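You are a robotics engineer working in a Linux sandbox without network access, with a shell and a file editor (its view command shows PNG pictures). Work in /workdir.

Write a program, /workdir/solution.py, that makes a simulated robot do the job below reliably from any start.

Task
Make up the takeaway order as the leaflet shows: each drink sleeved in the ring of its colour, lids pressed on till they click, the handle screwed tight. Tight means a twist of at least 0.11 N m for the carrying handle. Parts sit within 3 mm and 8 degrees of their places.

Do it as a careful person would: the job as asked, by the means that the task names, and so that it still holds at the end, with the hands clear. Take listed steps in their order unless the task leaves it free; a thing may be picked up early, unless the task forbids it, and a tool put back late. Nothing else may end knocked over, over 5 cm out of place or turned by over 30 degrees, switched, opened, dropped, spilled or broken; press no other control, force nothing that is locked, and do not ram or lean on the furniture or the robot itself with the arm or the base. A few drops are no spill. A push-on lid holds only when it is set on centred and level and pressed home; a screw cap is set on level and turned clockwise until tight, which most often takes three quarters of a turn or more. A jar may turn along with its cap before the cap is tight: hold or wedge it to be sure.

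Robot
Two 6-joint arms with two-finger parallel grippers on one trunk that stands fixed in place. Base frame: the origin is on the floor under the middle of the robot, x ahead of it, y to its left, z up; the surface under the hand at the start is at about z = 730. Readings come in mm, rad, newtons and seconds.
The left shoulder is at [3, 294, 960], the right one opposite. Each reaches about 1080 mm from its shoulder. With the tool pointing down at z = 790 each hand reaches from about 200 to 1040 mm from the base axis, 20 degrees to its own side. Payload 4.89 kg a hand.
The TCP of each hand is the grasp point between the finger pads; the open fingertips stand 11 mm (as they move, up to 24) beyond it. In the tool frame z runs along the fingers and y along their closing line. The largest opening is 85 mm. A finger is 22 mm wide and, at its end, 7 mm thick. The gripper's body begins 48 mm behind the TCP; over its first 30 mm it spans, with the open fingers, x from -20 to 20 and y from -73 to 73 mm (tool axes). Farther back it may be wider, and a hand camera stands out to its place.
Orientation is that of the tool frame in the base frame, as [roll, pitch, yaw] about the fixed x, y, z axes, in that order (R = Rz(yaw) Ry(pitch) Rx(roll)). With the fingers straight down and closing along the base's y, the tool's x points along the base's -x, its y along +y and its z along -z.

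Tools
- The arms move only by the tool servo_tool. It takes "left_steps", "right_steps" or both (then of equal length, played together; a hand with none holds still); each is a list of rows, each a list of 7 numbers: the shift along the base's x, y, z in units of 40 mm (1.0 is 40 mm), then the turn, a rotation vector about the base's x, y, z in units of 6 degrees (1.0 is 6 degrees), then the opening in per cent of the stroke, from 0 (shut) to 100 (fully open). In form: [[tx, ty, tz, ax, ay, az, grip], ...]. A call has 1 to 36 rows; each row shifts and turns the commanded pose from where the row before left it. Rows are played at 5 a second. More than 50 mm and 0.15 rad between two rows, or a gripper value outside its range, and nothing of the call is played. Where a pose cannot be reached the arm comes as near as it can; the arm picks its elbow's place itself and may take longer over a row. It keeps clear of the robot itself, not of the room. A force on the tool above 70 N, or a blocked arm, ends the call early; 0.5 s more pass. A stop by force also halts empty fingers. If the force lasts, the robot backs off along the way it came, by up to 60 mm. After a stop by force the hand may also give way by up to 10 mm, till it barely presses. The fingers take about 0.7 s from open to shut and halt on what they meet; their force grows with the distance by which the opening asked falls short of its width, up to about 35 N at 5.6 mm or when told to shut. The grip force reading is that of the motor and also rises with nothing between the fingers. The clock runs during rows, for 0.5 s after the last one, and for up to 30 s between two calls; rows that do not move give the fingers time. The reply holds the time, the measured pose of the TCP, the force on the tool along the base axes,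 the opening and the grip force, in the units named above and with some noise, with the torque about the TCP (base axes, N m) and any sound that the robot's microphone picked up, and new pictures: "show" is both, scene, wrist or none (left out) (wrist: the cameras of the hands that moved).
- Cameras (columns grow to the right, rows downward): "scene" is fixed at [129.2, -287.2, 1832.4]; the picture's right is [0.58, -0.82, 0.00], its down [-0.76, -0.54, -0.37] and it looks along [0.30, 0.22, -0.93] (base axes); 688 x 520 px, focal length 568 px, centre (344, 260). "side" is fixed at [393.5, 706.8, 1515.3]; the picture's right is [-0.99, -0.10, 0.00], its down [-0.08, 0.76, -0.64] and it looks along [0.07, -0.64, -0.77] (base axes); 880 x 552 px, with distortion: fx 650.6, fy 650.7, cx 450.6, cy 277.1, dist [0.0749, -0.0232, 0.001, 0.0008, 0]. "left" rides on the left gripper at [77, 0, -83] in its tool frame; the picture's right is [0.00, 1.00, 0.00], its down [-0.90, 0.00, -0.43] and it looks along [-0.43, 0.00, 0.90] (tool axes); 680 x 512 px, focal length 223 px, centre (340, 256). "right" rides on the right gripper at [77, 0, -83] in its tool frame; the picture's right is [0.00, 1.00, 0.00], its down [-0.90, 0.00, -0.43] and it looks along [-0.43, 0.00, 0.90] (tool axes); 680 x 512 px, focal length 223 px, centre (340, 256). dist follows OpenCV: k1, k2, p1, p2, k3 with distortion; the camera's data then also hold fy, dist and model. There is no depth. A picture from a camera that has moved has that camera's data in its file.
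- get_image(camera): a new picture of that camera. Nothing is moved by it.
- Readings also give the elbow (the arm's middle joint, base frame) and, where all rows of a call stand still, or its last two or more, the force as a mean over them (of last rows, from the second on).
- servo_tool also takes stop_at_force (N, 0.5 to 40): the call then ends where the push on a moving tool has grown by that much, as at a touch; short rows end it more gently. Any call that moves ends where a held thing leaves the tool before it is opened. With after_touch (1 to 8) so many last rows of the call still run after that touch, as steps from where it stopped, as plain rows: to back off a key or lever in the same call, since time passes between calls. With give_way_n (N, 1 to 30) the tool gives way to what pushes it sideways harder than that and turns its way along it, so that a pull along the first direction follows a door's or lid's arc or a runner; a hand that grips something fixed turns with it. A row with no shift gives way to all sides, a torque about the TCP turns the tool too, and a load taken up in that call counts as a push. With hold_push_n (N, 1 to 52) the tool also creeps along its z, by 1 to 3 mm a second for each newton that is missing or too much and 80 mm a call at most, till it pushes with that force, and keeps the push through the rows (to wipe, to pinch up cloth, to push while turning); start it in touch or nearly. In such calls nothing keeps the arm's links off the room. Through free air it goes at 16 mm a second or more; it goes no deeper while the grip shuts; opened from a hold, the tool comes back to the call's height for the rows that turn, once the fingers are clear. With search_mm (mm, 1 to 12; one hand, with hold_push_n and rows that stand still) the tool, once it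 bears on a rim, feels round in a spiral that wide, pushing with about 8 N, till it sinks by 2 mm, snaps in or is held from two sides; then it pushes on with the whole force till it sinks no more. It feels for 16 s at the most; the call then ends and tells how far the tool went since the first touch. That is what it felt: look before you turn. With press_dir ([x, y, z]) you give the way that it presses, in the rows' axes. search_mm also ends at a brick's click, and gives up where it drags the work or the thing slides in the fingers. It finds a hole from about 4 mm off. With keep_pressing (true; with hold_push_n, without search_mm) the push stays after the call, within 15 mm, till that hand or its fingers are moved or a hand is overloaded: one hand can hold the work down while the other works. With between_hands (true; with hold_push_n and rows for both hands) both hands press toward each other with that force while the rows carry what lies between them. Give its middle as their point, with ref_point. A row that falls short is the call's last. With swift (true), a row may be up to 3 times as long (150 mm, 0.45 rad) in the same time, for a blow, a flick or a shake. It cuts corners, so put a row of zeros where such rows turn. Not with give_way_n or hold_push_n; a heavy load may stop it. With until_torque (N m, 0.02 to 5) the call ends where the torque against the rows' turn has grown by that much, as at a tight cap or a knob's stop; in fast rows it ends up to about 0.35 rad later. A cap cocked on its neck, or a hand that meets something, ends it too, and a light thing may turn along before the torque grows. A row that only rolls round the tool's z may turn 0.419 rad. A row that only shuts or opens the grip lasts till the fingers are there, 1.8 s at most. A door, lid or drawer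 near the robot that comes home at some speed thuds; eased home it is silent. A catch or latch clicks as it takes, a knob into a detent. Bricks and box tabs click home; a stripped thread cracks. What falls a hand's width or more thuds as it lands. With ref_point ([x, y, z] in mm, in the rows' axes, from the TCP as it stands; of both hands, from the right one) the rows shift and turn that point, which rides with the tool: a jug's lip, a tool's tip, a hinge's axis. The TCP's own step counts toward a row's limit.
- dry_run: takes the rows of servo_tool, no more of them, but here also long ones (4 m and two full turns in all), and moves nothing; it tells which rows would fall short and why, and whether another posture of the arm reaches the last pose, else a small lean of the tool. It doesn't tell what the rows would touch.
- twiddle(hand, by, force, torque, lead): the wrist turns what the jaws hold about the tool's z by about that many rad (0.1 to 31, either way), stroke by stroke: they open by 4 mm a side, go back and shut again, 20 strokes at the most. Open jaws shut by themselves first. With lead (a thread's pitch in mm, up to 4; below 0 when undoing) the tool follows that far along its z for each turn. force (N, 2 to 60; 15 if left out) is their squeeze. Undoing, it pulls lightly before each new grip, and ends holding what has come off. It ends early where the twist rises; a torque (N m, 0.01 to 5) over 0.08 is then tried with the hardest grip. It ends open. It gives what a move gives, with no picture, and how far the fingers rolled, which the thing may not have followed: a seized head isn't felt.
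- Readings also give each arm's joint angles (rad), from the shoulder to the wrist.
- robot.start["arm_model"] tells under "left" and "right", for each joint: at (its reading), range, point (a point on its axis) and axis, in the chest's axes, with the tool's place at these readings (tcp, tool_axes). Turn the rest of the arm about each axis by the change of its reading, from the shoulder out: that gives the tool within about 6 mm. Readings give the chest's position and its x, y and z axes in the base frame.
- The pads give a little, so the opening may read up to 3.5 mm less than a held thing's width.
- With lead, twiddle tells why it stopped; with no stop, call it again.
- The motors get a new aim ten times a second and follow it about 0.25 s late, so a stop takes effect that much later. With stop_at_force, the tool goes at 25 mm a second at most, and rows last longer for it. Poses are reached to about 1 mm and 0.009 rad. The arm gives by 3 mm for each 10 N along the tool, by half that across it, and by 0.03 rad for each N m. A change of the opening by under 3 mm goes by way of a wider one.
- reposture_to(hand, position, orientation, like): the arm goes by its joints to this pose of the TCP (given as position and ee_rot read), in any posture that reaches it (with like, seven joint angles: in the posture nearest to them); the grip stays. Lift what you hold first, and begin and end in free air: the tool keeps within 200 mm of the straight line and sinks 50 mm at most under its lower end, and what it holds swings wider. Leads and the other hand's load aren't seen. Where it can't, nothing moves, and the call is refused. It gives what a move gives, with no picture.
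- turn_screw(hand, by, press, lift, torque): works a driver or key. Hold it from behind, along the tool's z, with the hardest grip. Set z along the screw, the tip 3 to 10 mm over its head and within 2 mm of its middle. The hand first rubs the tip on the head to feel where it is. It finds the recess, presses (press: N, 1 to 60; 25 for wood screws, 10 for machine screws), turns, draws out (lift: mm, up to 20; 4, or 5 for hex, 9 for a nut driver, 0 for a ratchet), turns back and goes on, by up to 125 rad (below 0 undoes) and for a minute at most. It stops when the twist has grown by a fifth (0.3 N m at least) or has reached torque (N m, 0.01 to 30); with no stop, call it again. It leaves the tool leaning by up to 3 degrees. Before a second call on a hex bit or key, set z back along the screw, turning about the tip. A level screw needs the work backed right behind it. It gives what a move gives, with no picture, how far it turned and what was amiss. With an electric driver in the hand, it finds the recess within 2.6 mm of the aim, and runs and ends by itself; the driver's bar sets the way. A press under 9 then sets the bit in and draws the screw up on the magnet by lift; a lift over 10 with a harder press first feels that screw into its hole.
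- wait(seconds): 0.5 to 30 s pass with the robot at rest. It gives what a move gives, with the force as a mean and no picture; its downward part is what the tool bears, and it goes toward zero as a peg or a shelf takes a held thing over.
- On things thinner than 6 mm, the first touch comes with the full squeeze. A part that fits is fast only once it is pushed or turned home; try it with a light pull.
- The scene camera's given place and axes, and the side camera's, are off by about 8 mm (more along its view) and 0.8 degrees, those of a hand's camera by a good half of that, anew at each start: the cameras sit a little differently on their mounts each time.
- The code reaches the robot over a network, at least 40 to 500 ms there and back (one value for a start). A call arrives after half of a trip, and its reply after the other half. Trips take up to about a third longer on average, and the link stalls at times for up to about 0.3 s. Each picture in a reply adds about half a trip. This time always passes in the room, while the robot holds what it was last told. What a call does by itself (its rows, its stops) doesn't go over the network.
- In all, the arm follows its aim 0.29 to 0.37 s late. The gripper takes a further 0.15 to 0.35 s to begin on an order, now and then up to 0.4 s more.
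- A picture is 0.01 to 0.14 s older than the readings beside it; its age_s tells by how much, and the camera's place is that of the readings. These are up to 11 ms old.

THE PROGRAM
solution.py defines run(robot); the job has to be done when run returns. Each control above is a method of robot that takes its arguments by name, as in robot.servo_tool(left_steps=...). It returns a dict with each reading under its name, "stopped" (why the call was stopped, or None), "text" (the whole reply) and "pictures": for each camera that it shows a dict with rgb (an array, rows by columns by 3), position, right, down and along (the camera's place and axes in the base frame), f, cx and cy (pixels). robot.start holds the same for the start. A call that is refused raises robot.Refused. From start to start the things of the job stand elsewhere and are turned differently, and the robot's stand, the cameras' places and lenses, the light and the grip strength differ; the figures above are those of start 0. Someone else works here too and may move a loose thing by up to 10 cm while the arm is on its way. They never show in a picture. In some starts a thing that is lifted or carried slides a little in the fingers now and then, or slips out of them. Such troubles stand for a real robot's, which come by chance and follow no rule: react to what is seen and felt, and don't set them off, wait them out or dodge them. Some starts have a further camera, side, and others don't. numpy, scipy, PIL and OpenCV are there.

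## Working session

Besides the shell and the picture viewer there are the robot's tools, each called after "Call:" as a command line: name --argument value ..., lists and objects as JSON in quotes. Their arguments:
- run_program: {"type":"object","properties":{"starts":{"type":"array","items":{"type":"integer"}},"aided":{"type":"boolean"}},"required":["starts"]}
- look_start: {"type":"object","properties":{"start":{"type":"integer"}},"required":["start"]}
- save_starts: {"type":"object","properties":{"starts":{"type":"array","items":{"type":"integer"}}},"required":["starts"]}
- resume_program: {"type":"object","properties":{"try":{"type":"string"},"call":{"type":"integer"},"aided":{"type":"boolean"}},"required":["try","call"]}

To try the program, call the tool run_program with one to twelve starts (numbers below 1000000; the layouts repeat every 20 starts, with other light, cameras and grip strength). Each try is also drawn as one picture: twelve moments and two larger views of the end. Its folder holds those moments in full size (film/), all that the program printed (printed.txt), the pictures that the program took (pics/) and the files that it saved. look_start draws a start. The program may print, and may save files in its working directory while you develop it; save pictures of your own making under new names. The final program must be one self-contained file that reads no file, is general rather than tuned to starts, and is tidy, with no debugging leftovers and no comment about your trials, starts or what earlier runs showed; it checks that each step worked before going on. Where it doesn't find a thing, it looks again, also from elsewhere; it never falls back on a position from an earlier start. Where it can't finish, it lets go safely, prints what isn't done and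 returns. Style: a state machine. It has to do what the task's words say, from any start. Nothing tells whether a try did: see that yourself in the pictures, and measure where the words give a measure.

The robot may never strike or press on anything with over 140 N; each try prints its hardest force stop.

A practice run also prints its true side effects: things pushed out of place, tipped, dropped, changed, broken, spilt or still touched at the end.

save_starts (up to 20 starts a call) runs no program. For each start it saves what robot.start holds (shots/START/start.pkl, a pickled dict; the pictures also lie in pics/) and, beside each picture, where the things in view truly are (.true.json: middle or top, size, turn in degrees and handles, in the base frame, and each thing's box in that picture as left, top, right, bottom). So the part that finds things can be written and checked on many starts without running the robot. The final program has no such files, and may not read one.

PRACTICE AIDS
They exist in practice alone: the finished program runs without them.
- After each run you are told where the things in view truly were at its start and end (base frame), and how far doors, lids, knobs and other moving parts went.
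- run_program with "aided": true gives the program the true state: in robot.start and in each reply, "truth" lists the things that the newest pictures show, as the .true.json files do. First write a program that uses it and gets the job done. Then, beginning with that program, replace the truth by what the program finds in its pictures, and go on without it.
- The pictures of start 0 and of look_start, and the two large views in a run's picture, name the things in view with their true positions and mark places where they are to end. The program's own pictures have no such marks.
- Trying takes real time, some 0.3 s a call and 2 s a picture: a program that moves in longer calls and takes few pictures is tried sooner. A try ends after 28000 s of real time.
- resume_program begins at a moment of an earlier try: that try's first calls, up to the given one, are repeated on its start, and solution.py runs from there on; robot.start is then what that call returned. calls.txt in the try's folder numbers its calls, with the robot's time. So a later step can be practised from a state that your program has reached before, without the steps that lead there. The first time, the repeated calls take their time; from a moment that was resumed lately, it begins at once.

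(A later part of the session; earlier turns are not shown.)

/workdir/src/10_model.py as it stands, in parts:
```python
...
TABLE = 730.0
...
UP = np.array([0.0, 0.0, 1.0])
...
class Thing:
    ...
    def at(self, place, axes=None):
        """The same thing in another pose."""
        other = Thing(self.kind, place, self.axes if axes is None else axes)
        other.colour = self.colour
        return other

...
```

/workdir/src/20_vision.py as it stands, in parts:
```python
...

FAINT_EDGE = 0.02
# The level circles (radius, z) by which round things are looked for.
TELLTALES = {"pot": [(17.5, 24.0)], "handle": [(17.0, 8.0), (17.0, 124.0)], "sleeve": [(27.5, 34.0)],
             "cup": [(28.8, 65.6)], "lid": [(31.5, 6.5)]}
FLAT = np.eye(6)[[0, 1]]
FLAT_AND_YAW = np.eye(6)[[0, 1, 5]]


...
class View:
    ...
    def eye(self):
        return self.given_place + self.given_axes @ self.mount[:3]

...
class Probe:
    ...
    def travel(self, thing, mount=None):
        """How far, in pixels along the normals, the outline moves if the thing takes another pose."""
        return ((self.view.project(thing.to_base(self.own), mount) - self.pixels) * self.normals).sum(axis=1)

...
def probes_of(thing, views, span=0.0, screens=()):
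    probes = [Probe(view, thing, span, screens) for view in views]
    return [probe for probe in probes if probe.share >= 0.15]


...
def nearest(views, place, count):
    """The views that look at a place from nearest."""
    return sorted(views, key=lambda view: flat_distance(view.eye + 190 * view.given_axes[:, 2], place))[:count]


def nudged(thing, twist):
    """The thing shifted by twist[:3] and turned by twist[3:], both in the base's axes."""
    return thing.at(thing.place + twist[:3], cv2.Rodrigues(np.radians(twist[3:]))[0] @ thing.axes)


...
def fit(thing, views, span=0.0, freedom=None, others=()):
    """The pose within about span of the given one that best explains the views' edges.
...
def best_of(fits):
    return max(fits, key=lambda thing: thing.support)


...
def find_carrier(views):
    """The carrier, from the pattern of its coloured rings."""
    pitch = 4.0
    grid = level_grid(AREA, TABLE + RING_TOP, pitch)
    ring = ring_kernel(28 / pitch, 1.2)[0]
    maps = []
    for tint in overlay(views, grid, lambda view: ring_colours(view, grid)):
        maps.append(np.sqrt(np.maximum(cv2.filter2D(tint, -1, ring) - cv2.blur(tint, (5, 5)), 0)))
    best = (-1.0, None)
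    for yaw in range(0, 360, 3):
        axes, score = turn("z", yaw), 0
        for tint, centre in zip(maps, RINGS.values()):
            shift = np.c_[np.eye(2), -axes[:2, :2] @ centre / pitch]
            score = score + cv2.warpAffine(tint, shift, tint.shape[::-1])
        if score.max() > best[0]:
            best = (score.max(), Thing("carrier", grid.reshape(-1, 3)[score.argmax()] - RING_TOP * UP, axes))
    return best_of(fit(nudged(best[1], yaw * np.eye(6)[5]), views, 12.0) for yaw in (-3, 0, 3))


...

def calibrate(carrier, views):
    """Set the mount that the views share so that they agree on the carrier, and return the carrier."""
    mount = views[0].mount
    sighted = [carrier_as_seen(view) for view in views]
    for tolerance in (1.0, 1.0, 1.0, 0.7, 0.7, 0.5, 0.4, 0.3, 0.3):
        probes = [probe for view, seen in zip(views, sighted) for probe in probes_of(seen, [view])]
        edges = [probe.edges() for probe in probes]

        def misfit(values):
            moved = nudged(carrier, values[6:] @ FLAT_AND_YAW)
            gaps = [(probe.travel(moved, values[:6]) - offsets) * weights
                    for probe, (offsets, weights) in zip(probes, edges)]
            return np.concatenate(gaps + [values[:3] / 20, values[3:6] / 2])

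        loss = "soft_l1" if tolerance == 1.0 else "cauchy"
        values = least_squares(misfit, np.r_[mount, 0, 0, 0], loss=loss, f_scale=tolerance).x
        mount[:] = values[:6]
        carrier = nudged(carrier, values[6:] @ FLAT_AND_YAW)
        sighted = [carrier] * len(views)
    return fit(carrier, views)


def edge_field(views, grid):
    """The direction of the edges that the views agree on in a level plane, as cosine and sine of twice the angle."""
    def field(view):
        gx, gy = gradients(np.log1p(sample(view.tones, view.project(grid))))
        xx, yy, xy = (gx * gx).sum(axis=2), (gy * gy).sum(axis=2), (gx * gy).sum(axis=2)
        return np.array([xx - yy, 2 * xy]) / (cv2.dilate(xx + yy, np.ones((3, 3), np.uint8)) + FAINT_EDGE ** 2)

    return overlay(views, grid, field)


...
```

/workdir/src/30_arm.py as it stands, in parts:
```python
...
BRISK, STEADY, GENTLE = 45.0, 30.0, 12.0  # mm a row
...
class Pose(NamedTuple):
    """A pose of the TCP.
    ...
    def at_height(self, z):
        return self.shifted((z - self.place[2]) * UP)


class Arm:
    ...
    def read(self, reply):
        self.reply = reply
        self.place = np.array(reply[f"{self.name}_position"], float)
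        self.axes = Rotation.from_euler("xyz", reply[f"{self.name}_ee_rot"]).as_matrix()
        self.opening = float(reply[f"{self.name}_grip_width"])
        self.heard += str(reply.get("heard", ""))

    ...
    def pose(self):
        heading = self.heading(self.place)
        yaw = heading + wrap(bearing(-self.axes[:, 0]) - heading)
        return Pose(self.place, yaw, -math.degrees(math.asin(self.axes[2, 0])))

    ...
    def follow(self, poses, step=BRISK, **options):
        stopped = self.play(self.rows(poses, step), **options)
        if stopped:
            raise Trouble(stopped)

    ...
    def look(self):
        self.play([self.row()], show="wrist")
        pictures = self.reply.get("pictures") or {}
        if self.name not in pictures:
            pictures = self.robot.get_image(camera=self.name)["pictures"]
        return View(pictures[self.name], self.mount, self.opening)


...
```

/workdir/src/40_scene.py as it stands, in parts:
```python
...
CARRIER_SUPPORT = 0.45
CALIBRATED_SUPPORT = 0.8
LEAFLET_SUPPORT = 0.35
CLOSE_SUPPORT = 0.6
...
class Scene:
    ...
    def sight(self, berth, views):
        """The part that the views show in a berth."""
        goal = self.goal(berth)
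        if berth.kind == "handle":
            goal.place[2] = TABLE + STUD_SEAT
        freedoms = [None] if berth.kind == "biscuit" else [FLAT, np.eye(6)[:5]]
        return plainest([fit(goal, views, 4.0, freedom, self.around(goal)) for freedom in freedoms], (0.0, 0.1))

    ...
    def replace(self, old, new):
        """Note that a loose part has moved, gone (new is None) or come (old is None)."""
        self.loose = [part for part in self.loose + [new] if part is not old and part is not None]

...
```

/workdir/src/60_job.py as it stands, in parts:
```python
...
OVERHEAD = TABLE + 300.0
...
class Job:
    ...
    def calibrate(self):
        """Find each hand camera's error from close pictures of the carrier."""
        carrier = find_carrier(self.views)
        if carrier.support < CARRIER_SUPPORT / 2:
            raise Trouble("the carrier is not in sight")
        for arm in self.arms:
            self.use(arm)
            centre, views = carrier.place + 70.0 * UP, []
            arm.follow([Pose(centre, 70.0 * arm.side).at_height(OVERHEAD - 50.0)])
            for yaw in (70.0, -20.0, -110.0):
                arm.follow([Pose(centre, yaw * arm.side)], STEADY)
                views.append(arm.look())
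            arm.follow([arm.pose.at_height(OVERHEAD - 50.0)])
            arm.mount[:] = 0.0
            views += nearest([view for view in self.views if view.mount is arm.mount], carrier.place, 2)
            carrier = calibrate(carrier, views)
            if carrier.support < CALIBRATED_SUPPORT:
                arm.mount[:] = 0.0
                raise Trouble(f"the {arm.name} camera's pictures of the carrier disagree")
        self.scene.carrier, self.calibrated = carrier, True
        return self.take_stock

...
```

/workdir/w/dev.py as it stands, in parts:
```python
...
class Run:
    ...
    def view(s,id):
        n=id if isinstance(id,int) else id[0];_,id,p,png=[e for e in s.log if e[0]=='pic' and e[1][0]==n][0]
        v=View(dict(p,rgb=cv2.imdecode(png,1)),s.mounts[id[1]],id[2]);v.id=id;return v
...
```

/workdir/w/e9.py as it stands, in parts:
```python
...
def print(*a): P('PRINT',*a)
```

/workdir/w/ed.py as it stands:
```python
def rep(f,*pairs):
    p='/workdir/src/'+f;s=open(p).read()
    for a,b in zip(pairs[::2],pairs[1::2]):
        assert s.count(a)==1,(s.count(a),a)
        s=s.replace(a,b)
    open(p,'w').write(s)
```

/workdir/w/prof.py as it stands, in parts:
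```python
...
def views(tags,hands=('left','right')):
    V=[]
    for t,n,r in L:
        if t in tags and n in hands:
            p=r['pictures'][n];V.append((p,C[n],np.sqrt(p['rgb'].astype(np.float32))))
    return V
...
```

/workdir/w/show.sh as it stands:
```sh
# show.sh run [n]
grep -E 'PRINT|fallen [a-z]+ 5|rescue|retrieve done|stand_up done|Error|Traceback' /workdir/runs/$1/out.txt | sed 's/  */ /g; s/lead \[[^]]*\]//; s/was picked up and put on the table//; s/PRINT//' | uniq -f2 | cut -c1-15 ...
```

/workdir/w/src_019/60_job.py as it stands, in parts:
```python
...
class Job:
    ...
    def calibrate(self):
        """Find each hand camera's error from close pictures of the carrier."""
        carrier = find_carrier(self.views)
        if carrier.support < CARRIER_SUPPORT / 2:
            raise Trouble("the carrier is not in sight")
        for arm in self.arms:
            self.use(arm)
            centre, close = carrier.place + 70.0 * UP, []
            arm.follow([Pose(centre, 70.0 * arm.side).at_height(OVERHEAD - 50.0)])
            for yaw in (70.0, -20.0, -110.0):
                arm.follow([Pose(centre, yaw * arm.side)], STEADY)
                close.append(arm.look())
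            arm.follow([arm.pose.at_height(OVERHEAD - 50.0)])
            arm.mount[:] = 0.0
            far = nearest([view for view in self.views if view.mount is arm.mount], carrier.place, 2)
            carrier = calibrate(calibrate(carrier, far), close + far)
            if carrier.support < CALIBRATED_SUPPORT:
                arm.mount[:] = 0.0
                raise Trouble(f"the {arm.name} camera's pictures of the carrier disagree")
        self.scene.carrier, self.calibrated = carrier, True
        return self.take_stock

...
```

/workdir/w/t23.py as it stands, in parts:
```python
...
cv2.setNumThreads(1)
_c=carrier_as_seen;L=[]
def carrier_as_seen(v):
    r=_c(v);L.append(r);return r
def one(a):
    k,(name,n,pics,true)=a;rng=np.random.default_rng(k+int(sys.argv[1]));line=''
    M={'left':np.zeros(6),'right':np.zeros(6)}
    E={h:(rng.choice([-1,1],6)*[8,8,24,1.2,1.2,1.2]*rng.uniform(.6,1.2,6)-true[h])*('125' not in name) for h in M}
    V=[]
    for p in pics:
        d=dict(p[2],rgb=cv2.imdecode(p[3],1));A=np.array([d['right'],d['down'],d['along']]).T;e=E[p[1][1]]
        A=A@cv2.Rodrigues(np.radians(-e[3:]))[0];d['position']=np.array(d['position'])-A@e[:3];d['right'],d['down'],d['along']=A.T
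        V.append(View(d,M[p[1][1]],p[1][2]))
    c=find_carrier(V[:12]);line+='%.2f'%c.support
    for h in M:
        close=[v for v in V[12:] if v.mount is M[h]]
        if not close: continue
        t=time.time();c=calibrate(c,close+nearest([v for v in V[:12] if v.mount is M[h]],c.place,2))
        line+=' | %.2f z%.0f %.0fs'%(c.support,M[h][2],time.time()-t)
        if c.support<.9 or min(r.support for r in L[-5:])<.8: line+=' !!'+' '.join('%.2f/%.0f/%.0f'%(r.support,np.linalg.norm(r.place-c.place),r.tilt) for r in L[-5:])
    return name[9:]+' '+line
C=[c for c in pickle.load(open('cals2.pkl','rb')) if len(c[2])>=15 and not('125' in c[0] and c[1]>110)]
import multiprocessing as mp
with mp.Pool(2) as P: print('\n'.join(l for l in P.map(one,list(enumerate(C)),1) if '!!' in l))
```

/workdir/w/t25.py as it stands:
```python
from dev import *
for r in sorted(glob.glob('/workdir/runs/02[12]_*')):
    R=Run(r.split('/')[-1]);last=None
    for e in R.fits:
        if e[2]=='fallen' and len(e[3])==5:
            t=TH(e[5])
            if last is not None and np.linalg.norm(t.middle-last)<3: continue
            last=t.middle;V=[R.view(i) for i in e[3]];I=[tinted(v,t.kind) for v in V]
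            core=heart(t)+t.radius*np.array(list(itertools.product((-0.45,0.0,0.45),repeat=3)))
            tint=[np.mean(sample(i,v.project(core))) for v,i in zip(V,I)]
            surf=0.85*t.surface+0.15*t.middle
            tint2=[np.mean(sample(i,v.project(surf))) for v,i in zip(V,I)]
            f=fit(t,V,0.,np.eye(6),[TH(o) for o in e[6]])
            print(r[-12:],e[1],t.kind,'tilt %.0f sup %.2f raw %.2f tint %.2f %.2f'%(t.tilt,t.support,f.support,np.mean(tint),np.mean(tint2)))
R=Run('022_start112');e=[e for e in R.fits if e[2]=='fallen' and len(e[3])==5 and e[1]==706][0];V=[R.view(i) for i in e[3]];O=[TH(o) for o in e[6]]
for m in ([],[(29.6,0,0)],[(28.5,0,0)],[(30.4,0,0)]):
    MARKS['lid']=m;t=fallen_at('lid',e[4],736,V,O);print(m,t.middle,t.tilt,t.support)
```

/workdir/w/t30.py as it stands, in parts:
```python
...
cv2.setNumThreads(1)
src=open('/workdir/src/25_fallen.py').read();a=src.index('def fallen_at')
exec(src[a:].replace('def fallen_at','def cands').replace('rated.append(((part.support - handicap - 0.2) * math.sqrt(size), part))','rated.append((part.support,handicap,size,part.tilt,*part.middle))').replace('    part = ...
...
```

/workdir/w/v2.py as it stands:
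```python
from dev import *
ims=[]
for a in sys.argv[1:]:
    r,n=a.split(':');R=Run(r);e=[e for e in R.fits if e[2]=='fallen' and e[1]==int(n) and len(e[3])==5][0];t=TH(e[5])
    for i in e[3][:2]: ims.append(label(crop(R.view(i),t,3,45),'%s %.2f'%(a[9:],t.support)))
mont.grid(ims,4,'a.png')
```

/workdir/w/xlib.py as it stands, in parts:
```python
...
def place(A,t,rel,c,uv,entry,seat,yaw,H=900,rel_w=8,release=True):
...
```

```bash
cd /workdir/w; sed -i 's/^def one(a):/import dev;dev.carrier_as_seen=carrier_as_seen\ndef one(a):/' t23.py; time timeout 570 python3 t23.py 0
```

```text
61 0.31 | 0.96 z28 5s | 0.96 z-25 5s !!0.27/29/1 0.16/38/2 0.27/45/0 0.96/35/1 0.97/37/1
63 0.26 | 0.97 z20 6s !!0.51/26/0 0.97/24/2 0.62/25/1 0.99/24/2 0.97/25/2 | 0.95 z19 6s
69 0.34 | 0.97 z-25 5s !!0.33/26/0 0.27/22/0 0.31/47/1 0.97/25/1 0.54/29/7 | 0.97 z-20 5s !!0.32/39/1 0.30/33/1 0.29/23/2 0.98/26/2 0.99/29/2
70 0.11 | 0.97 z-21 5s !!0.25/51/2 0.25/25/1 0.30/46/1 0.97/21/1 0.97/19/1 | 0.95 z-25 5s !!0.26/32/2 0.27/27/1 0.28/46/1 0.95/27/2 0.96/22/2
71 0.15 | 0.96 z20 6s !!0.97/22/2 0.98/22/2 0.37/22/1 0.95/23/2 0.96/25/2 | 0.64 z-29 6s !!0.23/48/0 0.15/44/1 0.19/40/0 0.99/27/2 1.00/32/2
78 0.14 | 0.97 z-20 6s !!0.15/57/1 0.17/22/1 0.30/20/1 0.47/23/3 0.97/22/1 | 0.97 z-27 6s !!0.28/41/0 0.14/31/1 0.31/48/1 0.96/33/1 0.98/36/1
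0 0.25 | 0.97 z24 6s !!0.39/26/1 0.97/27/1 0.96/27/1 0.97/37/1 0.99/35/1 | 0.96 z26 6s !!0.96/27/2 0.96/27/2 0.38/27/1 0.98/28/2 0.97/23/2
25 0.15 | 0.97 z-20 6s !!0.29/39/1 0.13/49/1 0.29/53/1 0.98/28/1 0.98/26/2 | 0.97 z26 6s !!0.97/28/1 0.96/28/1 0.97/27/1 0.48/21/1 0.99/25/1
27 0.26 | 0.95 z27 6s | 0.97 z29 6s !!0.41/28/1 0.96/30/1 0.97/30/1 0.97/30/1 0.48/31/3
82 0.13 | 0.96 z-16 6s !!0.28/38/1 0.23/30/1 0.28/39/1 0.95/24/2 0.97/25/2 | 0.96 z-26 5s !!0.30/32/1 0.12/38/0 0.29/38/1 0.98/25/2 0.99/29/2
87 0.27 | 0.27 z30 6s !!0.41/29/0 0.96/24/1 0.98/26/1 0.97/55/1 0.95/52/1
87 0.32 | 0.95 z17 6s !!0.95/17/2 0.39/20/1 0.37/22/1 0.96/11/2 0.96/10/2 | 0.96 z-15 6s !!0.30/45/1 0.27/21/1 0.28/20/1 0.95/21/1 0.97/20/1
88 0.30 | 0.97 z15 6s !!0.96/21/2 0.96/22/2 0.96/22/2 0.48/26/1 0.98/31/1 | 0.97 z-28 5s !!0.13/26/0 0.27/31/1 0.27/38/2 0.98/35/2 0.28/33/4
92 0.12 | 0.96 z-20 6s !!0.29/45/2 0.14/24/1 0.14/36/1 0.94/25/1 0.98/21/1 | 0.96 z26 6s
93 0.26 | 0.97 z-23 6s !!0.30/61/1 0.13/39/1 0.31/56/1 0.98/28/1 0.97/28/1 | 0.97 z28 6s
94 0.09 | 0.96 z-25 6s !!0.29/49/0 0.28/55/1 0.27/50/0 0.94/31/2 0.96/33/2 | 0.97 z-25 5s !!0.14/29/0 0.25/31/1 0.29/40/1 0.99/33/1 0.99/30/1
95 0.24 | 0.97 z-15 5s !!0.31/51/1 0.24/19/1 0.31/26/1 0.98/17/1 0.98/24/1 | 0.98 z15 6s
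96 0.27 | 0.70 z-26 6s !!0.14/25/1 0.15/30/1 0.16/35/0 0.98/32/1 0.96/34/1 | 0.97 z27 6s !!0.44/32/1 0.96/31/2 0.97/31/2 0.99/36/2 0.99/33/2
97 0.14 | 0.96 z28 6s | 0.97 z-18 5s !!0.30/30/3 0.29/24/1 0.31/37/0 0.96/22/1 0.99/26/1
0 0.24 | 0.97 z-27 5s !!0.28/27/1 0.24/40/2 0.20/41/1 0.97/36/2 0.99/32/2 | 0.96 z19 6s
101 0.28 | 0.97 z23 5s !!0.96/23/2 0.98/23/2 0.53/21/1 0.97/27/2 0.98/31/2
101 0.27 | 0.96 z22 5s !!0.97/23/2 0.40/22/0 0.97/24/2 0.96/22/2 0.95/24/2 | 0.97 z17 5s !!0.49/21/0 0.96/21/1 0.72/21/0 0.97/21/1 1.00/21/1
103 0.18 | 0.32 z-23 5s !!0.28/32/1 0.13/60/0 0.17/31/0 0.50/32/2 0.45/31/1 | 0.95 z-19 6s !!0.27/35/3 0.26/40/1 0.13/44/1 0.60/25/2 0.96/32/1
110 0.27 | 0.96 z-19 5s !!0.30/33/2 0.25/28/1 0.30/47/2 0.96/25/2 0.97/28/2 | 0.95 z-28 5s !!0.28/28/1 0.15/22/0 0.28/39/1 0.96/37/2 0.96/34/2
119 0.31 | 0.96 z15 5s !!0.96/17/1 0.97/17/1 0.75/18/0 0.51/26/3 0.97/21/1 | 0.97 z-24 5s !!0.29/37/1 0.26/17/1 0.31/58/1 0.97/30/1 1.00/33/1
103 0.12 | 0.44 z30 5s !!0.99/28/1 0.98/29/1 0.48/31/1 0.98/42/1 0.98/40/2
103 0.13 | 0.98 z-15 5s !!0.26/37/0 0.25/33/1 0.28/22/1 0.98/23/2 0.99/24/1 | 0.96 z-21 5s !!0.28/20/2 0.24/21/1 0.23/25/1 0.98/30/2 0.95/28/1
103 0.25 | 0.98 z28 5s !!0.59/32/1 0.70/31/2 0.41/27/1 0.98/28/2 0.98/34/2 | 0.97 z20 5s
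110 0.30 | 0.96 z-20 5s !!0.96/25/2 0.24/15/2 0.29/55/1 0.96/30/2 0.97/32/2 | 0.95 z-15 5s !!0.26/27/1 0.26/36/1 0.28/28/1 0.96/25/2 0.97/19/2
112 0.14 | 0.96 z-26 5s !!0.28/52/2 0.15/44/1 0.26/66/3 0.99/40/2 0.94/37/2 | 0.97 z-27 5s !!0.28/42/0 0.21/35/1 0.26/28/1 0.98/39/2 0.28/46/2
119 0.30 | 0.96 z15 5s | 0.97 z14 5s !!0.95/19/1 0.38/17/1 0.39/18/1 0.97/17/1 1.00/21/1
124 0.24 | 0.97 z-22 5s !!0.31/17/3 0.18/24/2 0.18/44/1 0.58/29/3 0.97/32/1 | 0.94 z18 5s
126 0.24 | 0.42 z-23 6s !!0.14/40/1 0.16/25/0 0.17/33/1 0.98/31/1 0.54/33/2 | 0.97 z15 6s !!0.95/20/1 0.96/20/1 0.38/18/1 0.99/20/1 0.99/21/1
127 0.25 | 0.93 z19 6s !!0.92/24/1 0.94/23/1 0.33/25/1 0.96/28/1 0.94/23/1 | 0.98 z23 6s !!0.98/23/2 0.98/23/2 0.68/23/1 0.97/25/2 0.98/20/2
128 0.33 | 0.39 z29 6s !!0.95/34/2 0.40/32/0 0.97/30/2 0.99/25/2 0.98/22/2
128 0.14 | 0.65 z-17 6s !!0.30/39/1 0.15/29/0 0.14/26/0 1.00/25/1 0.99/31/1 | 0.96 z-20 6s !!0.31/46/1 0.24/36/1 0.32/47/1 0.98/20/1 0.95/22/1
133 0.25 | 0.97 z27 6s | 0.97 z-25 6s !!0.27/30/2 0.27/40/3 0.29/38/1 1.00/24/2 0.99/20/1
real	4m28.034s
user	8m35.565s
sys	0m8.434s
```

```bash
cd /workdir/w; cat > p.py <<'EOF'
from ed import rep
s=open('/workdir/src/20_vision.py').read()
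a=s.index('def carrier_as_seen');b=s.index('def edge_field')
open('/workdir/src/20_vision.py','w').write(s[:a]+'''def as_seen(carrier, view):
    """The carrier's pose by one view alone, whose camera may sit well off its given place."""
    ray = (carrier.place - view.eye) / np.linalg.norm(carrier.place - view.eye)
    tries = [fit(carrier.at(carrier.place + depth * ray), [view], 14.0) for depth in np.arange(-35.0, 36.0, 7.0)]
    return best_of(fit(fit(guess, [view], 3.0, ANY_WAY), [view], 0.0, ANY_WAY) for guess in tries)


def adjust_mount(carrier, views, freedom):
    """Change the mount that the views share so that they agree on the carrier, and return the carrier."""
    mount = views[0].mount
    sighted = [as_seen(carrier, view) for view in views]
    trust = [seen.support ** 2 for seen in sighted]
    for tolerance in (1.0, 1.0, 1.0, 0.7, 0.7, 0.5, 0.4, 0.3, 0.3):
        edges = [(probe, *probe.edges(), share) for view, seen, share in zip(views, sighted, trust)
                 for probe in probes_of(seen, [view])]
        if not edges:
            break

        def misfit(values):
            moved, changed = nudged(carrier, values[:3] @ FLAT_AND_YAW), mount + values[3:] @ freedom
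            return np.concatenate([(probe.travel(moved, changed) - offsets) * weights * share
                                   for probe, offsets, weights, share in edges])

        loss = "soft_l1" if tolerance == 1.0 else "cauchy"
        best = least_squares(misfit, np.zeros(3 + len(freedom)), loss=loss, f_scale=tolerance).x
        mount += best[3:] @ freedom
        carrier = nudged(carrier, best[:3] @ FLAT_AND_YAW)
        sighted, trust = [carrier] * len(views), [1.0] * len(views)
    return fit(carrier, views)


def calibrate(far, close):
    """Set one camera's mount from far views, which all look one way, and close ones, and return the carrier."""
    far[0].mount[:] = 0.0
    carrier = adjust_mount(find_carrier(far), far, ANY_WAY[2:])
    for _ in range(2):
        carrier = adjust_mount(carrier, far + close, ANY_WAY)
    return carrier


'''+s[b:])
rep('20_vision.py','''FLAT = np.eye(6)[[0, 1]]
FLAT_AND_YAW = np.eye(6)[[0, 1, 5]]
''','''# The twists (shift, turn) by which a pose may change.
ANY_WAY = np.eye(6)
FLAT = ANY_WAY[[0, 1]]
FLAT_AND_YAW = ANY_WAY[[0, 1, 5]]
''','yaw * np.eye(6)[5]','yaw * ANY_WAY[5]')
rep('25_fallen.py','np.eye(6)','ANY_WAY')
rep('40_scene.py','np.eye(6)[:5]','ANY_WAY[:5]')
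rep('60_job.py','''        carrier = find_carrier(self.views)
        if carrier.support < CARRIER_SUPPORT / 2:
''','''        carrier = find_carrier(self.views)
        if best_of(as_seen(carrier, view) for view in nearest(self.views, carrier.place, 3)).support < CARRIER_SUPPORT:
''','''centre, views = carrier''','centre, close = carrier','''                views.append(arm.look())
            arm.follow([arm.pose.at_height(OVERHEAD - 50.0)])
            arm.mount[:] = 0.0
            views += nearest(''','''                close.append(arm.look())
            arm.follow([arm.pose.at_height(OVERHEAD - 50.0)])
            far = nearest(''','calibrate(carrier, views)','calibrate(far, close)')
EOF
python3 p.py; python3 - <<'EOF'
s=open('t23.py').read()
a=s.index('_c=carrier');b=s.index('def one');s=s[:a]+s[b:]
a=s.index("    c=find_carrier");b=s.index("C=[c for")
s=s[:a]+'''    c=c0=find_carrier(V[:12]);s0=best_of(as_seen(c,v) for v in nearest(V[:12],c.place,3)).support;line+='%.2f'%s0+'!!'*(s0<.7)
    for h in M:
        close=[v for v in V[12:] if v.mount is M[h]]
        if not close: continue
        t=time.time();c=calibrate(nearest([v for v in V[:12] if v.mount is M[h]],c.place,2),close)
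        line+=' | %.2f z%.0f %.0fs'%(c.support,M[h][2],time.time()-t)+'!!'*(c.support<.9)
    return name+' %d '%n+line
'''+s[b:]
open('t23.py','w').write(s)
EOF
time timeout 570 python3 t23.py 0
```

```text
012_start70 20 0.22!! | 0.97 z-21 10s | 0.95 z-25 10s
012_start71 18 0.26!! | 0.96 z20 10s | 0.98 z-29 10s
012_start78 20 0.40!! | 0.97 z-20 10s | 0.33 z-39 10s!!
018_start25 20 0.33!! | 0.97 z-20 10s | 0.97 z26 10s
019_start82 20 0.24!! | 0.96 z-16 10s | 0.96 z-26 10s
019_start87 19 0.98 | 0.62 z8 11s!!
019_start88 19 0.99 | 0.97 z15 11s | 0.18 z-46 11s!!
019_start92 19 0.31!! | 0.96 z-20 11s | 0.96 z26 10s
019_start94 18 0.32!! | 0.96 z-25 11s | 0.97 z-25 10s
019_start97 20 0.26!! | 0.96 z28 10s | 0.97 z-18 11s
020_start0 19 0.98 | 0.34 z-47 9s!! | 0.97 z19 11s
021_start103 20 0.96 | 0.16 z-24 10s!! | 0.25 z-19 11s!!
021_start110 20 0.97 | 0.96 z-19 12s | 0.25 z-28 11s!!
022_start103 20 0.32!! | 0.63 z35 11s!!
022_start103 49 0.29!! | 0.98 z-15 10s | 0.95 z-21 11s
022_start112 19 0.25!! | 0.96 z-26 11s | 0.97 z-27 11s
026_start128 19 0.99 | 0.62 z23 11s!!
026_start128 48 0.27!! | 0.98 z-18 11s | 0.96 z-20 11s
real	9m0.122s
user	17m5.677s
sys	0m16.522s
```

```bash
cd /workdir/w; python3 - <<'EOF'
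s=open('t23.py').read()
s=s.replace("def one(a):","""import dev
_a=as_seen;_m=adjust_mount
def a_(c,v):
    r=_a(c,v);print('%.2f'%r.support,end=' ');return r
def m_(c,v,f):
    print('  from',c.place[:2],'%.0f'%c.yaw,end=' ');r=_m(c,v,f);print('->',r.place[:2],'%.2f'%r.support,v[0].mount);return r
dev.as_seen=a_;dev.adjust_mount=m_
def one(a):""").replace("    V=[]\n","    V=[];print(name,[E[h]+true[h] for h in M])\n")
s=s[:s.index('import multi')]+"""
for k,c in enumerate(C):
    if c[0] in('021_start103','019_start88','020_start0'): one((k,c))
"""
open('t33.py','w').write(s)
EOF
python3 t33.py 0
```

```text
019_start88 [array([ 6.47,  7.78, 14.71, -1.35,  1.33, -0.75]), array([ -5.54,   8.12, -28.2 ,  -1.43,   1.2 ,   0.84])]
  from [552.09  20.14] -89 0.99 0.98 -> [566.36  31.43] 0.98 [ 0.    0.   11.37 -1.42  1.34 -0.79]
  from [566.36  31.43] -88 0.99 0.98 0.96 0.96 0.96 -> [574.18  37.68] 0.97 [ 6.36  7.63 14.61 -1.35  1.34 -0.75]
  from [574.18  37.68] -88 0.99 0.98 0.96 0.96 0.96 -> [574.18  37.68] 0.97 [ 6.36  7.63 14.61 -1.35  1.34 -0.75]
  from [558.09  61.04] -87 0.25 0.24 -> [524.38  84.35] 0.24 [  0.     0.   -32.48   2.38   1.62  -2.23]
  from [524.38  84.35] -85 0.26 0.27 0.12 0.21 0.18 -> [533.47  80.88] 0.12 [  3.17 -14.81 -59.49  -1.07  -2.39  -1.24]
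  from [533.47  80.88] -88 0.27 0.26 0.29 0.22 0.18 -> [546.89  63.21] 0.18 [ -9.17 -20.17 -45.81  -2.01  -1.69  -0.08]
020_start0 [array([ -5.35,   7.94, -26.69,   0.87,  -0.88,  -1.24]), array([ 5.11, -6.98, 18.74, -1.  ,  1.11, -1.21])]
  from [601.91 -67.14] -94 0.29 0.33 -> [480.98 -73.31] 0.25 [  0.     0.   -12.1   10.03  -5.75  13.05]
  from [480.98 -73.31] -108 0.26 0.75 0.13 0.15 0.21 -> [508.46 -84.38] 0.27 [ 15.65 -12.18 -41.36   2.67  -7.53  12.33]
  from [508.46 -84.38] -108 0.29 0.99 0.15 0.12 0.60 -> [503.28 -83.29] 0.34 [ 14.82 -34.66 -47.33   0.8   -6.93  11.17]
  from [606.42 -63.97] -95 0.97 0.98 -> [615.27 -61.61] 0.97 [ 0.    0.   21.98 -1.2   1.15 -1.16]
  from [615.27 -61.61] -93 0.97 0.98 0.96 0.96 0.96 -> [606.38 -56.73] 0.97 [ 5.13 -6.89 18.79 -1.    1.11 -1.21]
  from [606.38 -56.73] -93 0.97 0.98 0.97 0.96 0.96 -> [606.38 -56.73] 0.97 [ 5.13 -6.89 18.79 -1.    1.11 -1.21]
021_start103 [array([ -6.35,   9.27, -25.77,  -0.73,   0.86,  -0.93]), array([  8.93,   9.15, -18.75,  -0.98,   1.26,  -0.91])]
  from [581.95  -1.09] -90 0.25 0.24 -> [547.04  20.47] 0.20 [ 0.    0.   -3.22  4.33  1.53  3.42]
  from [547.04  20.47] -91 0.25 0.25 0.34 0.19 0.17 -> [542.63  20.51] 0.15 [ -7.27   0.18 -28.04   3.8    2.44   4.76]
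  from [542.63  20.51] -92 0.25 0.24 0.33 0.21 0.17 -> [542.22  23.62] 0.16 [-11.37   7.18 -24.32   6.1    4.25   3.32]
  from [565.99  26.76] -64 0.29 0.26 -> [576.46  57.9 ] 0.26 [  0.     0.   -15.76  -1.52   1.93  -0.06]
  from [576.46  57.9 ] -64 0.29 0.26 0.26 0.26 0.25 -> [577.36  61.26] 0.26 [  9.18   9.24 -18.56  -0.94   1.22  -0.89]
  from [577.36  61.26] -65 0.28 0.26 0.27 0.27 0.28 -> [576.9   60.46] 0.25 [  9.17   9.17 -18.73  -0.95   1.22  -0.89]
```

```bash
cd /workdir/w; cat > p.py <<'EOF'
from ed import rep
rep('20_vision.py','''    ray = (carrier.place - view.eye) / np.linalg.norm(carrier.place - view.eye)
    tries = [fit(carrier.at(carrier.place + depth * ray), [view], 14.0) for depth in np.arange(-35.0, 36.0, 7.0)]
    return best_of(fit(fit(guess, [view], 3.0, ANY_WAY), [view], 0.0, ANY_WAY) for guess in tries)
''','''    def along_the_ray(guess):
        ray = (guess.place - view.eye) / np.linalg.norm(guess.place - view.eye)
        tries = [fit(guess.at(guess.place + depth * ray), [view], 14.0) for depth in np.arange(-35.0, 36.0, 7.0)]
        return best_of(fit(fit(rough, [view], 3.0, ANY_WAY), [view], 0.0, ANY_WAY) for rough in tries)

    seen = along_the_ray(carrier)
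    return seen if seen.support >= CALIBRATED_SUPPORT else best_of([seen, along_the_ray(find_carrier([view]))])
''','''def calibrate(far, close):''','def calibrate(carrier, far, close):','adjust_mount(find_carrier(far), far,','adjust_mount(carrier, far,',
'''FAINT_EDGE = 0.02
''','''FAINT_EDGE = 0.02
CALIBRATED_SUPPORT = 0.8
''')
rep('40_scene.py','CALIBRATED_SUPPORT = 0.8\n','')
rep('60_job.py','''        if best_of(as_seen(carrier, view) for view in nearest(self.views, carrier.place, 3)).support < CARRIER_SUPPORT:
''','''        seen = best_of(as_seen(carrier, view) for view in nearest(self.views, carrier.place, 4))
        if seen.support < CARRIER_SUPPORT:
''','''            centre, close = carrier.place + 70.0 * UP, []
            arm.follow([Pose(centre, 70.0 * arm.side).at_height(OVERHEAD - 50.0)])
            for yaw in (70.0, -20.0, -110.0):
                arm.follow([Pose(centre, yaw * arm.side)], STEADY)
''','''            arm.follow([Pose(seen.place, 70.0 * arm.side).at_height(OVERHEAD - 50.0)])
            close = []
            for yaw in (70.0, -20.0, -110.0):
                arm.follow([Pose(seen.place, yaw * arm.side).at_height(TABLE + 70.0)], STEADY)
''','arm.mount], carrier.place, 2)','arm.mount], seen.place, 2)','calibrate(far, close)','calibrate(carrier, far, close)')
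EOF
python3 p.py; sed -i 's/c=calibrate(nearest/c=calibrate(c,nearest/; s/c.place,3)/c.place,4)/' t23.py; (time python3 t23.py 0) > t23.out 2>&1 &
cd /workdir/w; for s in 126 128; do echo == $s; sh show.sh 026_start$s 70 | cut -c1-125; done | sed -n '12,42p;47,64p'
```

```text
[230 540]  A fallen pot .
[230 540] stand_up done [ 621.6 -482.6 798.8] yaw -45 pitch -55 w 48.3 0.1 
[259 610] fallen pot 5  mid [ 606.9 -475.4 745.2] tilt 78 bottom 0.0 sup 0.74
[259 610] rescue right [ 599.6 -469.2 759.3] yaw -40 pitch 20 room 6.8 arm room 7 rest tilt 3
[265 638] retrieve done [ 600.6 -468.7 789.7] yaw -40 pitch 20 w 35.7 34.8 foot 44.6
[276 662]  A fallen pot .
[276 662] stand_up done [ 629.7 -484.2 801. ] yaw -20 pitch -56 w 47.8 0.1 
[327 758]  In take: the fingers missed the pot
[358 820]  In carry: DROP pot 12/15 [665 105 916]
[386 886] fallen pot 5  mid [664.8 105.4 753.6] tilt 27 bottom 6.9 sup 1.00
[386 886] rescue left [663. 106.7 771.9] yaw -34 pitch 0 room 14.6 arm room 55 rest tilt 0
[394 915] retrieve done [662.5 107.2 801.8] yaw -33 pitch -0 w 35.0 34.0 foot 43.4
[406 939]  A fallen pot .
[406 939] stand_up done [670.9 208.9 804.5] yaw -7 pitch -27 w 48.2 0.1 
[456 1042]  In carry: DROP pot 17/18 [665 107 916]
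[484 1109] fallen pot 5  mid [828.7 212.3 745.2] tilt 78 bottom 0.0 sup 0.79
[484 1109] rescue left [832.7 215. 760.1] yaw -146 pitch 0 room -8.0 arm room 5 rest tilt 23
[486 1125]  In retrieve: stopped in row 4 (left hand): the force on the tool changed by as much as was asked; the commanded p
[515 1192] fallen pot 5  mid [828.9 212.5 745.2] tilt 78 bottom 0.0 sup 0.81
[516 1192] rescue left [825.5 210.1 756.9] yaw -145 pitch -40 room -3.8 arm room 29 rest tilt 78
[523 1216]  In retrieve: the fingers missed the fallen pot
[552 1285] fallen pot 5  mid [831.6 210.2 745.2] tilt 78 bottom 0.0 sup 0.80
[552 1285] rescue left [833.6 211.5 759.9] yaw 33 pitch 10 room -6.0 arm room 8 rest tilt 78
[561 1305]  In retrieve: the fingers missed the fallen pot
[590 1370] fallen pot 5  mid [832.6 209.3 745.2] tilt 78 bottom 0.0 sup 0.76
[590 1370] rescue left [834.7 210.6 759.9] yaw -146 pitch -10 room -3.7 arm room 8 rest tilt 78
[596 1392]  In retrieve: the fingers missed the fallen pot
[625 1460] fallen pot 5  mid [832.8 209.3 745.2] tilt 78 bottom 0.0 sup 0.72
[625 1460] rescue left [832.9 209.4 759.3] yaw 34 pitch 20 room -5.1 arm room 14 rest tilt 78
[632 1478]  In retrieve: the fingers missed the fallen pot
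[661 1544] fallen pot 5  mid [830.8 212.4 745.2] tilt 78 bottom 0.0 sup 0.79
[711 1662] fallen pot 5  mid [752. 214.9 745.2] tilt 78 bottom 0.0 sup 0.85
[711 1662] rescue left [747.8 223.5 759.3] yaw -64 pitch 20 room 6.5 arm room 7 rest tilt 3
[716 1689] retrieve done [748.9 223.7 788.6] yaw -64 pitch 20 w 35.6 34.5 foot 42.1
[726 1712]  A fallen pot .
[726 1712] stand_up done [756.6 200.9 802.3] yaw -91 pitch -55 w 48.1 0.0 
[776 1812]  In carry: DROP handle 5/23 [ 587 -354 945]
[875 2039]  In carry: DROP sleeve 6/19 [ 558 -185 927]
[943 2173]  In carry: DROP sleeve 11/15 [585 32 924]
[971 2235] fallen sleeve 5  mid [546.2 90.3 753. ] tilt 0 bottom 6.0 sup 0.59
[971 2235]  In search: a sleeve is not in sight
[998 2311] fallen sleeve 5  mid [546.2 90.3 753. ] tilt 0 bottom 6.0 sup 0.57
[1004 2338] fallen sleeve 5  mid [546.4 90.2 753. ] tilt 0 bottom 6.0 sup 0.57
[1004 2338]  In search: a sleeve is not in sight
[1031 2432] fallen sleeve 5  mid [546.2 90.2 753. ] tilt 0 bottom 6.0 sup 0.55
[1031 2432]  In search: a sleeve is not in sight
[1058 2523] fallen sleeve 5  mid [546.2 90.3 753. ] tilt 0 bottom 6.0 sup 0.63
[1058 2523]  In search: a sleeve is not in sight
[1085 2604] fallen sleeve 5  mid [546.3 90.1 753. ] tilt 0 bottom 6.0 sup 0.54
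```

```bash
cd /workdir/w; sh show.sh 026_start128 70 | cut -c1-110 | grep -v 'done' | sed -n '3,17p;29,37p'; sed -i 's/02\[12\]_\*/026_*/; /^R=Run/,$d; s/            print(r\[-12/            if t.support<.72 and t.place[0]<1000: print(r[-12/' t25.py; python3 t25.py; python3 v2.py 026_start126:971 026_start128:106 026_start128:168 026_start126:484
```

```text
[106 257] fallen biscuit 5  mid [430. 56.2 738. ] tilt 91 bottom 1.6 sup 0.87
[107 257] rescue left [430.1 54.5 759.2] yaw -89 pitch 25 room 11.6 arm room 23 rest tilt 1
[113 283]  In retrieve: the fingers missed the fallen biscuit
[140 350]  In approach: the biscuit is not where it was
[169 434] fallen biscuit 5  mid [429.9 56.2 738.4] tilt 90 bottom 3.3 sup 0.82
[170 434] rescue right [429.9 56.6 760.5] yaw -88 pitch 35 room 8.5 arm room 10 rest tilt 0
[176 465]  In retrieve: the fingers missed the fallen biscuit
[203 534]  In approach: the biscuit is not where it was
[259 692] fallen biscuit 5  mid [438.3 57.4 734. ] tilt 90 bottom 0.0 sup 0.85
[260 692] rescue left [438.4 56.8 757.6] yaw -89 pitch 30 room 7.7 arm room 14 rest tilt 0
[267 722]  In retrieve: the fingers missed the fallen biscuit
[296 799] fallen biscuit 5  mid [438. 57.1 734. ] tilt 90 bottom 0.0 sup 0.84
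[297 799] rescue right [437.9 71.4 757.7] yaw -90 pitch 25 room 5.6 arm room 8 rest tilt 0
[315 857]  A fallen biscuit .
[365 969]  In carry: DROP biscuit 3/18 [486 269 929]
[672 1763] fallen handle 5  mid [ 762. -309.4 747. ] tilt 90 bottom 0.0 sup 0.63
[678 1811] fallen handle 5  mid [ 761.9 -309.3 747. ] tilt 90 bottom 0.0 sup 0.55
[678 1811]  In search: a handle is not in sight
[705 1899] fallen handle 5  mid [ 761.8 -309.3 747. ] tilt 90 bottom 0.0 sup 0.69
[706 1899] rescue right [ 761.9 -309.4 758.5] yaw -39 pitch -35 room 58.1 arm room 58 rest tilt 0
[721 1962]  A fallen handle .
[913 2389]  In carry: DROP cup 2/22 [ 626 -177 955]
[975 2527]  In carry: DROP cup 5/21 [ 607 -192 958]
[1090 2758]  In carry: DROP lid 14/20 [499 95 915]
026_start124 276 pot tilt 78 sup 0.60 raw 0.62 tint 0.54 0.37
026_start124 309 pot tilt 137 sup 0.60 raw 0.62 tint 0.82 0.79
026_start124 336 pot tilt 78 sup 0.63 raw 0.61 tint 0.53 0.37
026_start124 584 sleeve tilt 20 sup 0.62 raw 0.77 tint 0.02 0.11
026_start124 842 lid tilt 175 sup 0.71 raw 0.69 tint 0.44 0.35
026_start126 971 sleeve tilt 0 sup 0.59 raw 0.93 tint 0.01 0.07
026_start127 75 biscuit tilt 90 sup 0.46 raw 0.47 tint 0.17 0.21
026_start127 83 biscuit tilt 90 sup 0.49 raw 0.46 tint 0.21 0.21
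026_start127 110 biscuit tilt 90 sup 0.50 raw 0.52 tint 0.21 0.24
026_start127 118 biscuit tilt 90 sup 0.45 raw 0.44 tint 0.23 0.21
026_start127 145 biscuit tilt 90 sup 0.46 raw 0.45 tint 0.19 0.22
026_start127 151 biscuit tilt 90 sup 0.55 raw 0.51 tint 0.19 0.23
026_start127 159 biscuit tilt 20 sup 0.48 raw 0.47 tint 0.18 0.20
026_start127 186 biscuit tilt 90 sup 0.52 raw 0.51 tint 0.21 0.22
026_start127 192 biscuit tilt 90 sup 0.50 raw 0.52 tint 0.22 0.24
026_start127 227 biscuit tilt 90 sup 0.45 raw 0.43 tint 0.21 0.21
026_start127 235 biscuit tilt 0 sup 0.00 raw 0.00 tint 0.10 0.08
026_start127 262 biscuit tilt 90 sup 0.52 raw 0.52 tint 0.19 0.24
026_start127 289 biscuit tilt 90 sup 0.46 raw 0.48 tint 0.17 0.21
026_start127 316 biscuit tilt 90 sup 0.45 raw 0.47 tint 0.24 0.23
026_start127 322 biscuit tilt 90 sup 0.52 raw 0.51 tint 0.20 0.23
026_start127 330 biscuit tilt 90 sup 0.44 raw 0.43 tint 0.21 0.21
026_start127 358 biscuit tilt 92 sup 0.55 raw 0.54 tint 0.19 0.18
026_start127 366 biscuit tilt 90 sup 0.43 raw 0.41 tint 0.22 0.23
026_start127 393 biscuit tilt 90 sup 0.45 raw 0.47 tint 0.17 0.21
026_start127 401 biscuit tilt 90 sup 0.51 raw 0.52 tint 0.16 0.17
026_start128 672 handle tilt 90 sup 0.63 raw 0.83 tint 0.15 0.03
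026_start133 679 cup tilt 86 sup 0.61 raw 0.64 tint 0.37 0.30
026_start133 712 cup tilt 180 sup 0.35 raw 0.52 tint 0.05 0.08
026_start133 759 cup tilt 85 sup 0.64 raw 0.63 tint 0.36 0.31
026_start133 792 cup tilt 180 sup 0.32 raw 0.51 tint 0.05 0.08
026_start133 819 cup tilt 85 sup 0.63 raw 0.64 tint 0.37 0.30Traceback (most recent call last):
  File "/workdir/w/v2.py", line 4, in <module>
    r,n=a.split(':');R=Run(r);e=[e for e in R.fits if e[2]=='fallen' and e[1]==int(n) and len(e[3])==5][0];t=TH(e[5])
                                ~~~~~~~~~~~~~~~~~~~~~~~~~~~~~~~~~~~~~~~~~~~~~~~~~~~~~~~~~~~~~~~~~~~~~~~^^^
IndexError: list index out of range
```

View /workdir/w/a.png

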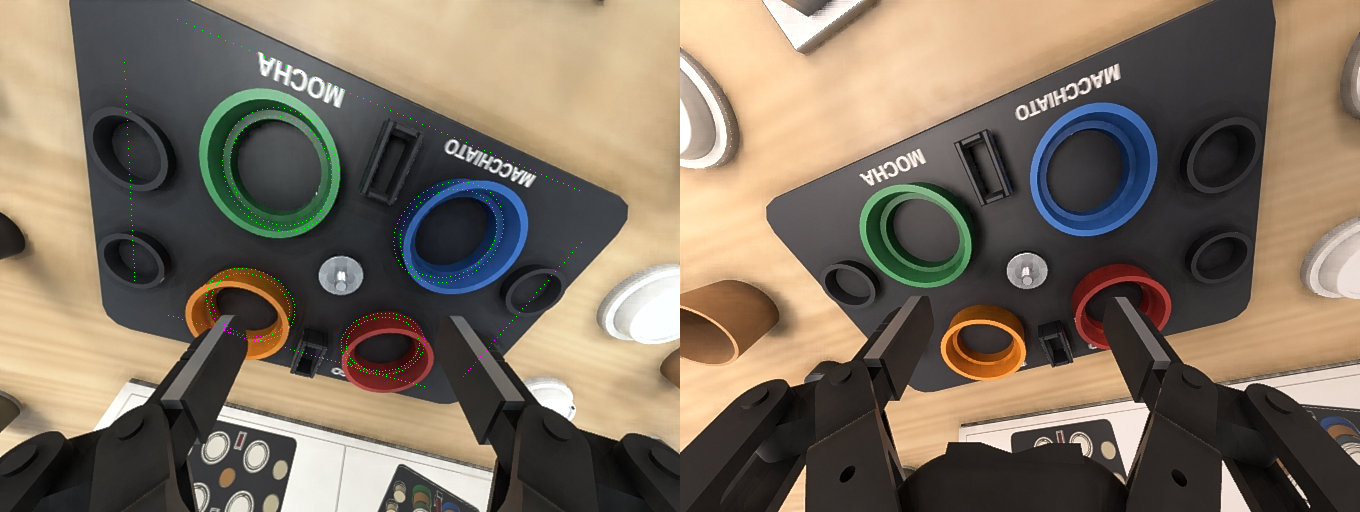

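```bash
cd /workdir && cat w/t23.out | tail -40; ps aux | grep python | head; wc -l src/*; ls
```

```text
agent     7694  0.0  0.0   4320  2672 ?        S    02:57   0:00 grep python
  265 src/10_model.py
  360 src/20_vision.py
  107 src/25_fallen.py
  190 src/30_arm.py
  238 src/40_scene.py
  215 src/50_plan.py
  425 src/60_job.py
 1800 total
pics
runs
shots
solution.py
src
start0
w
```

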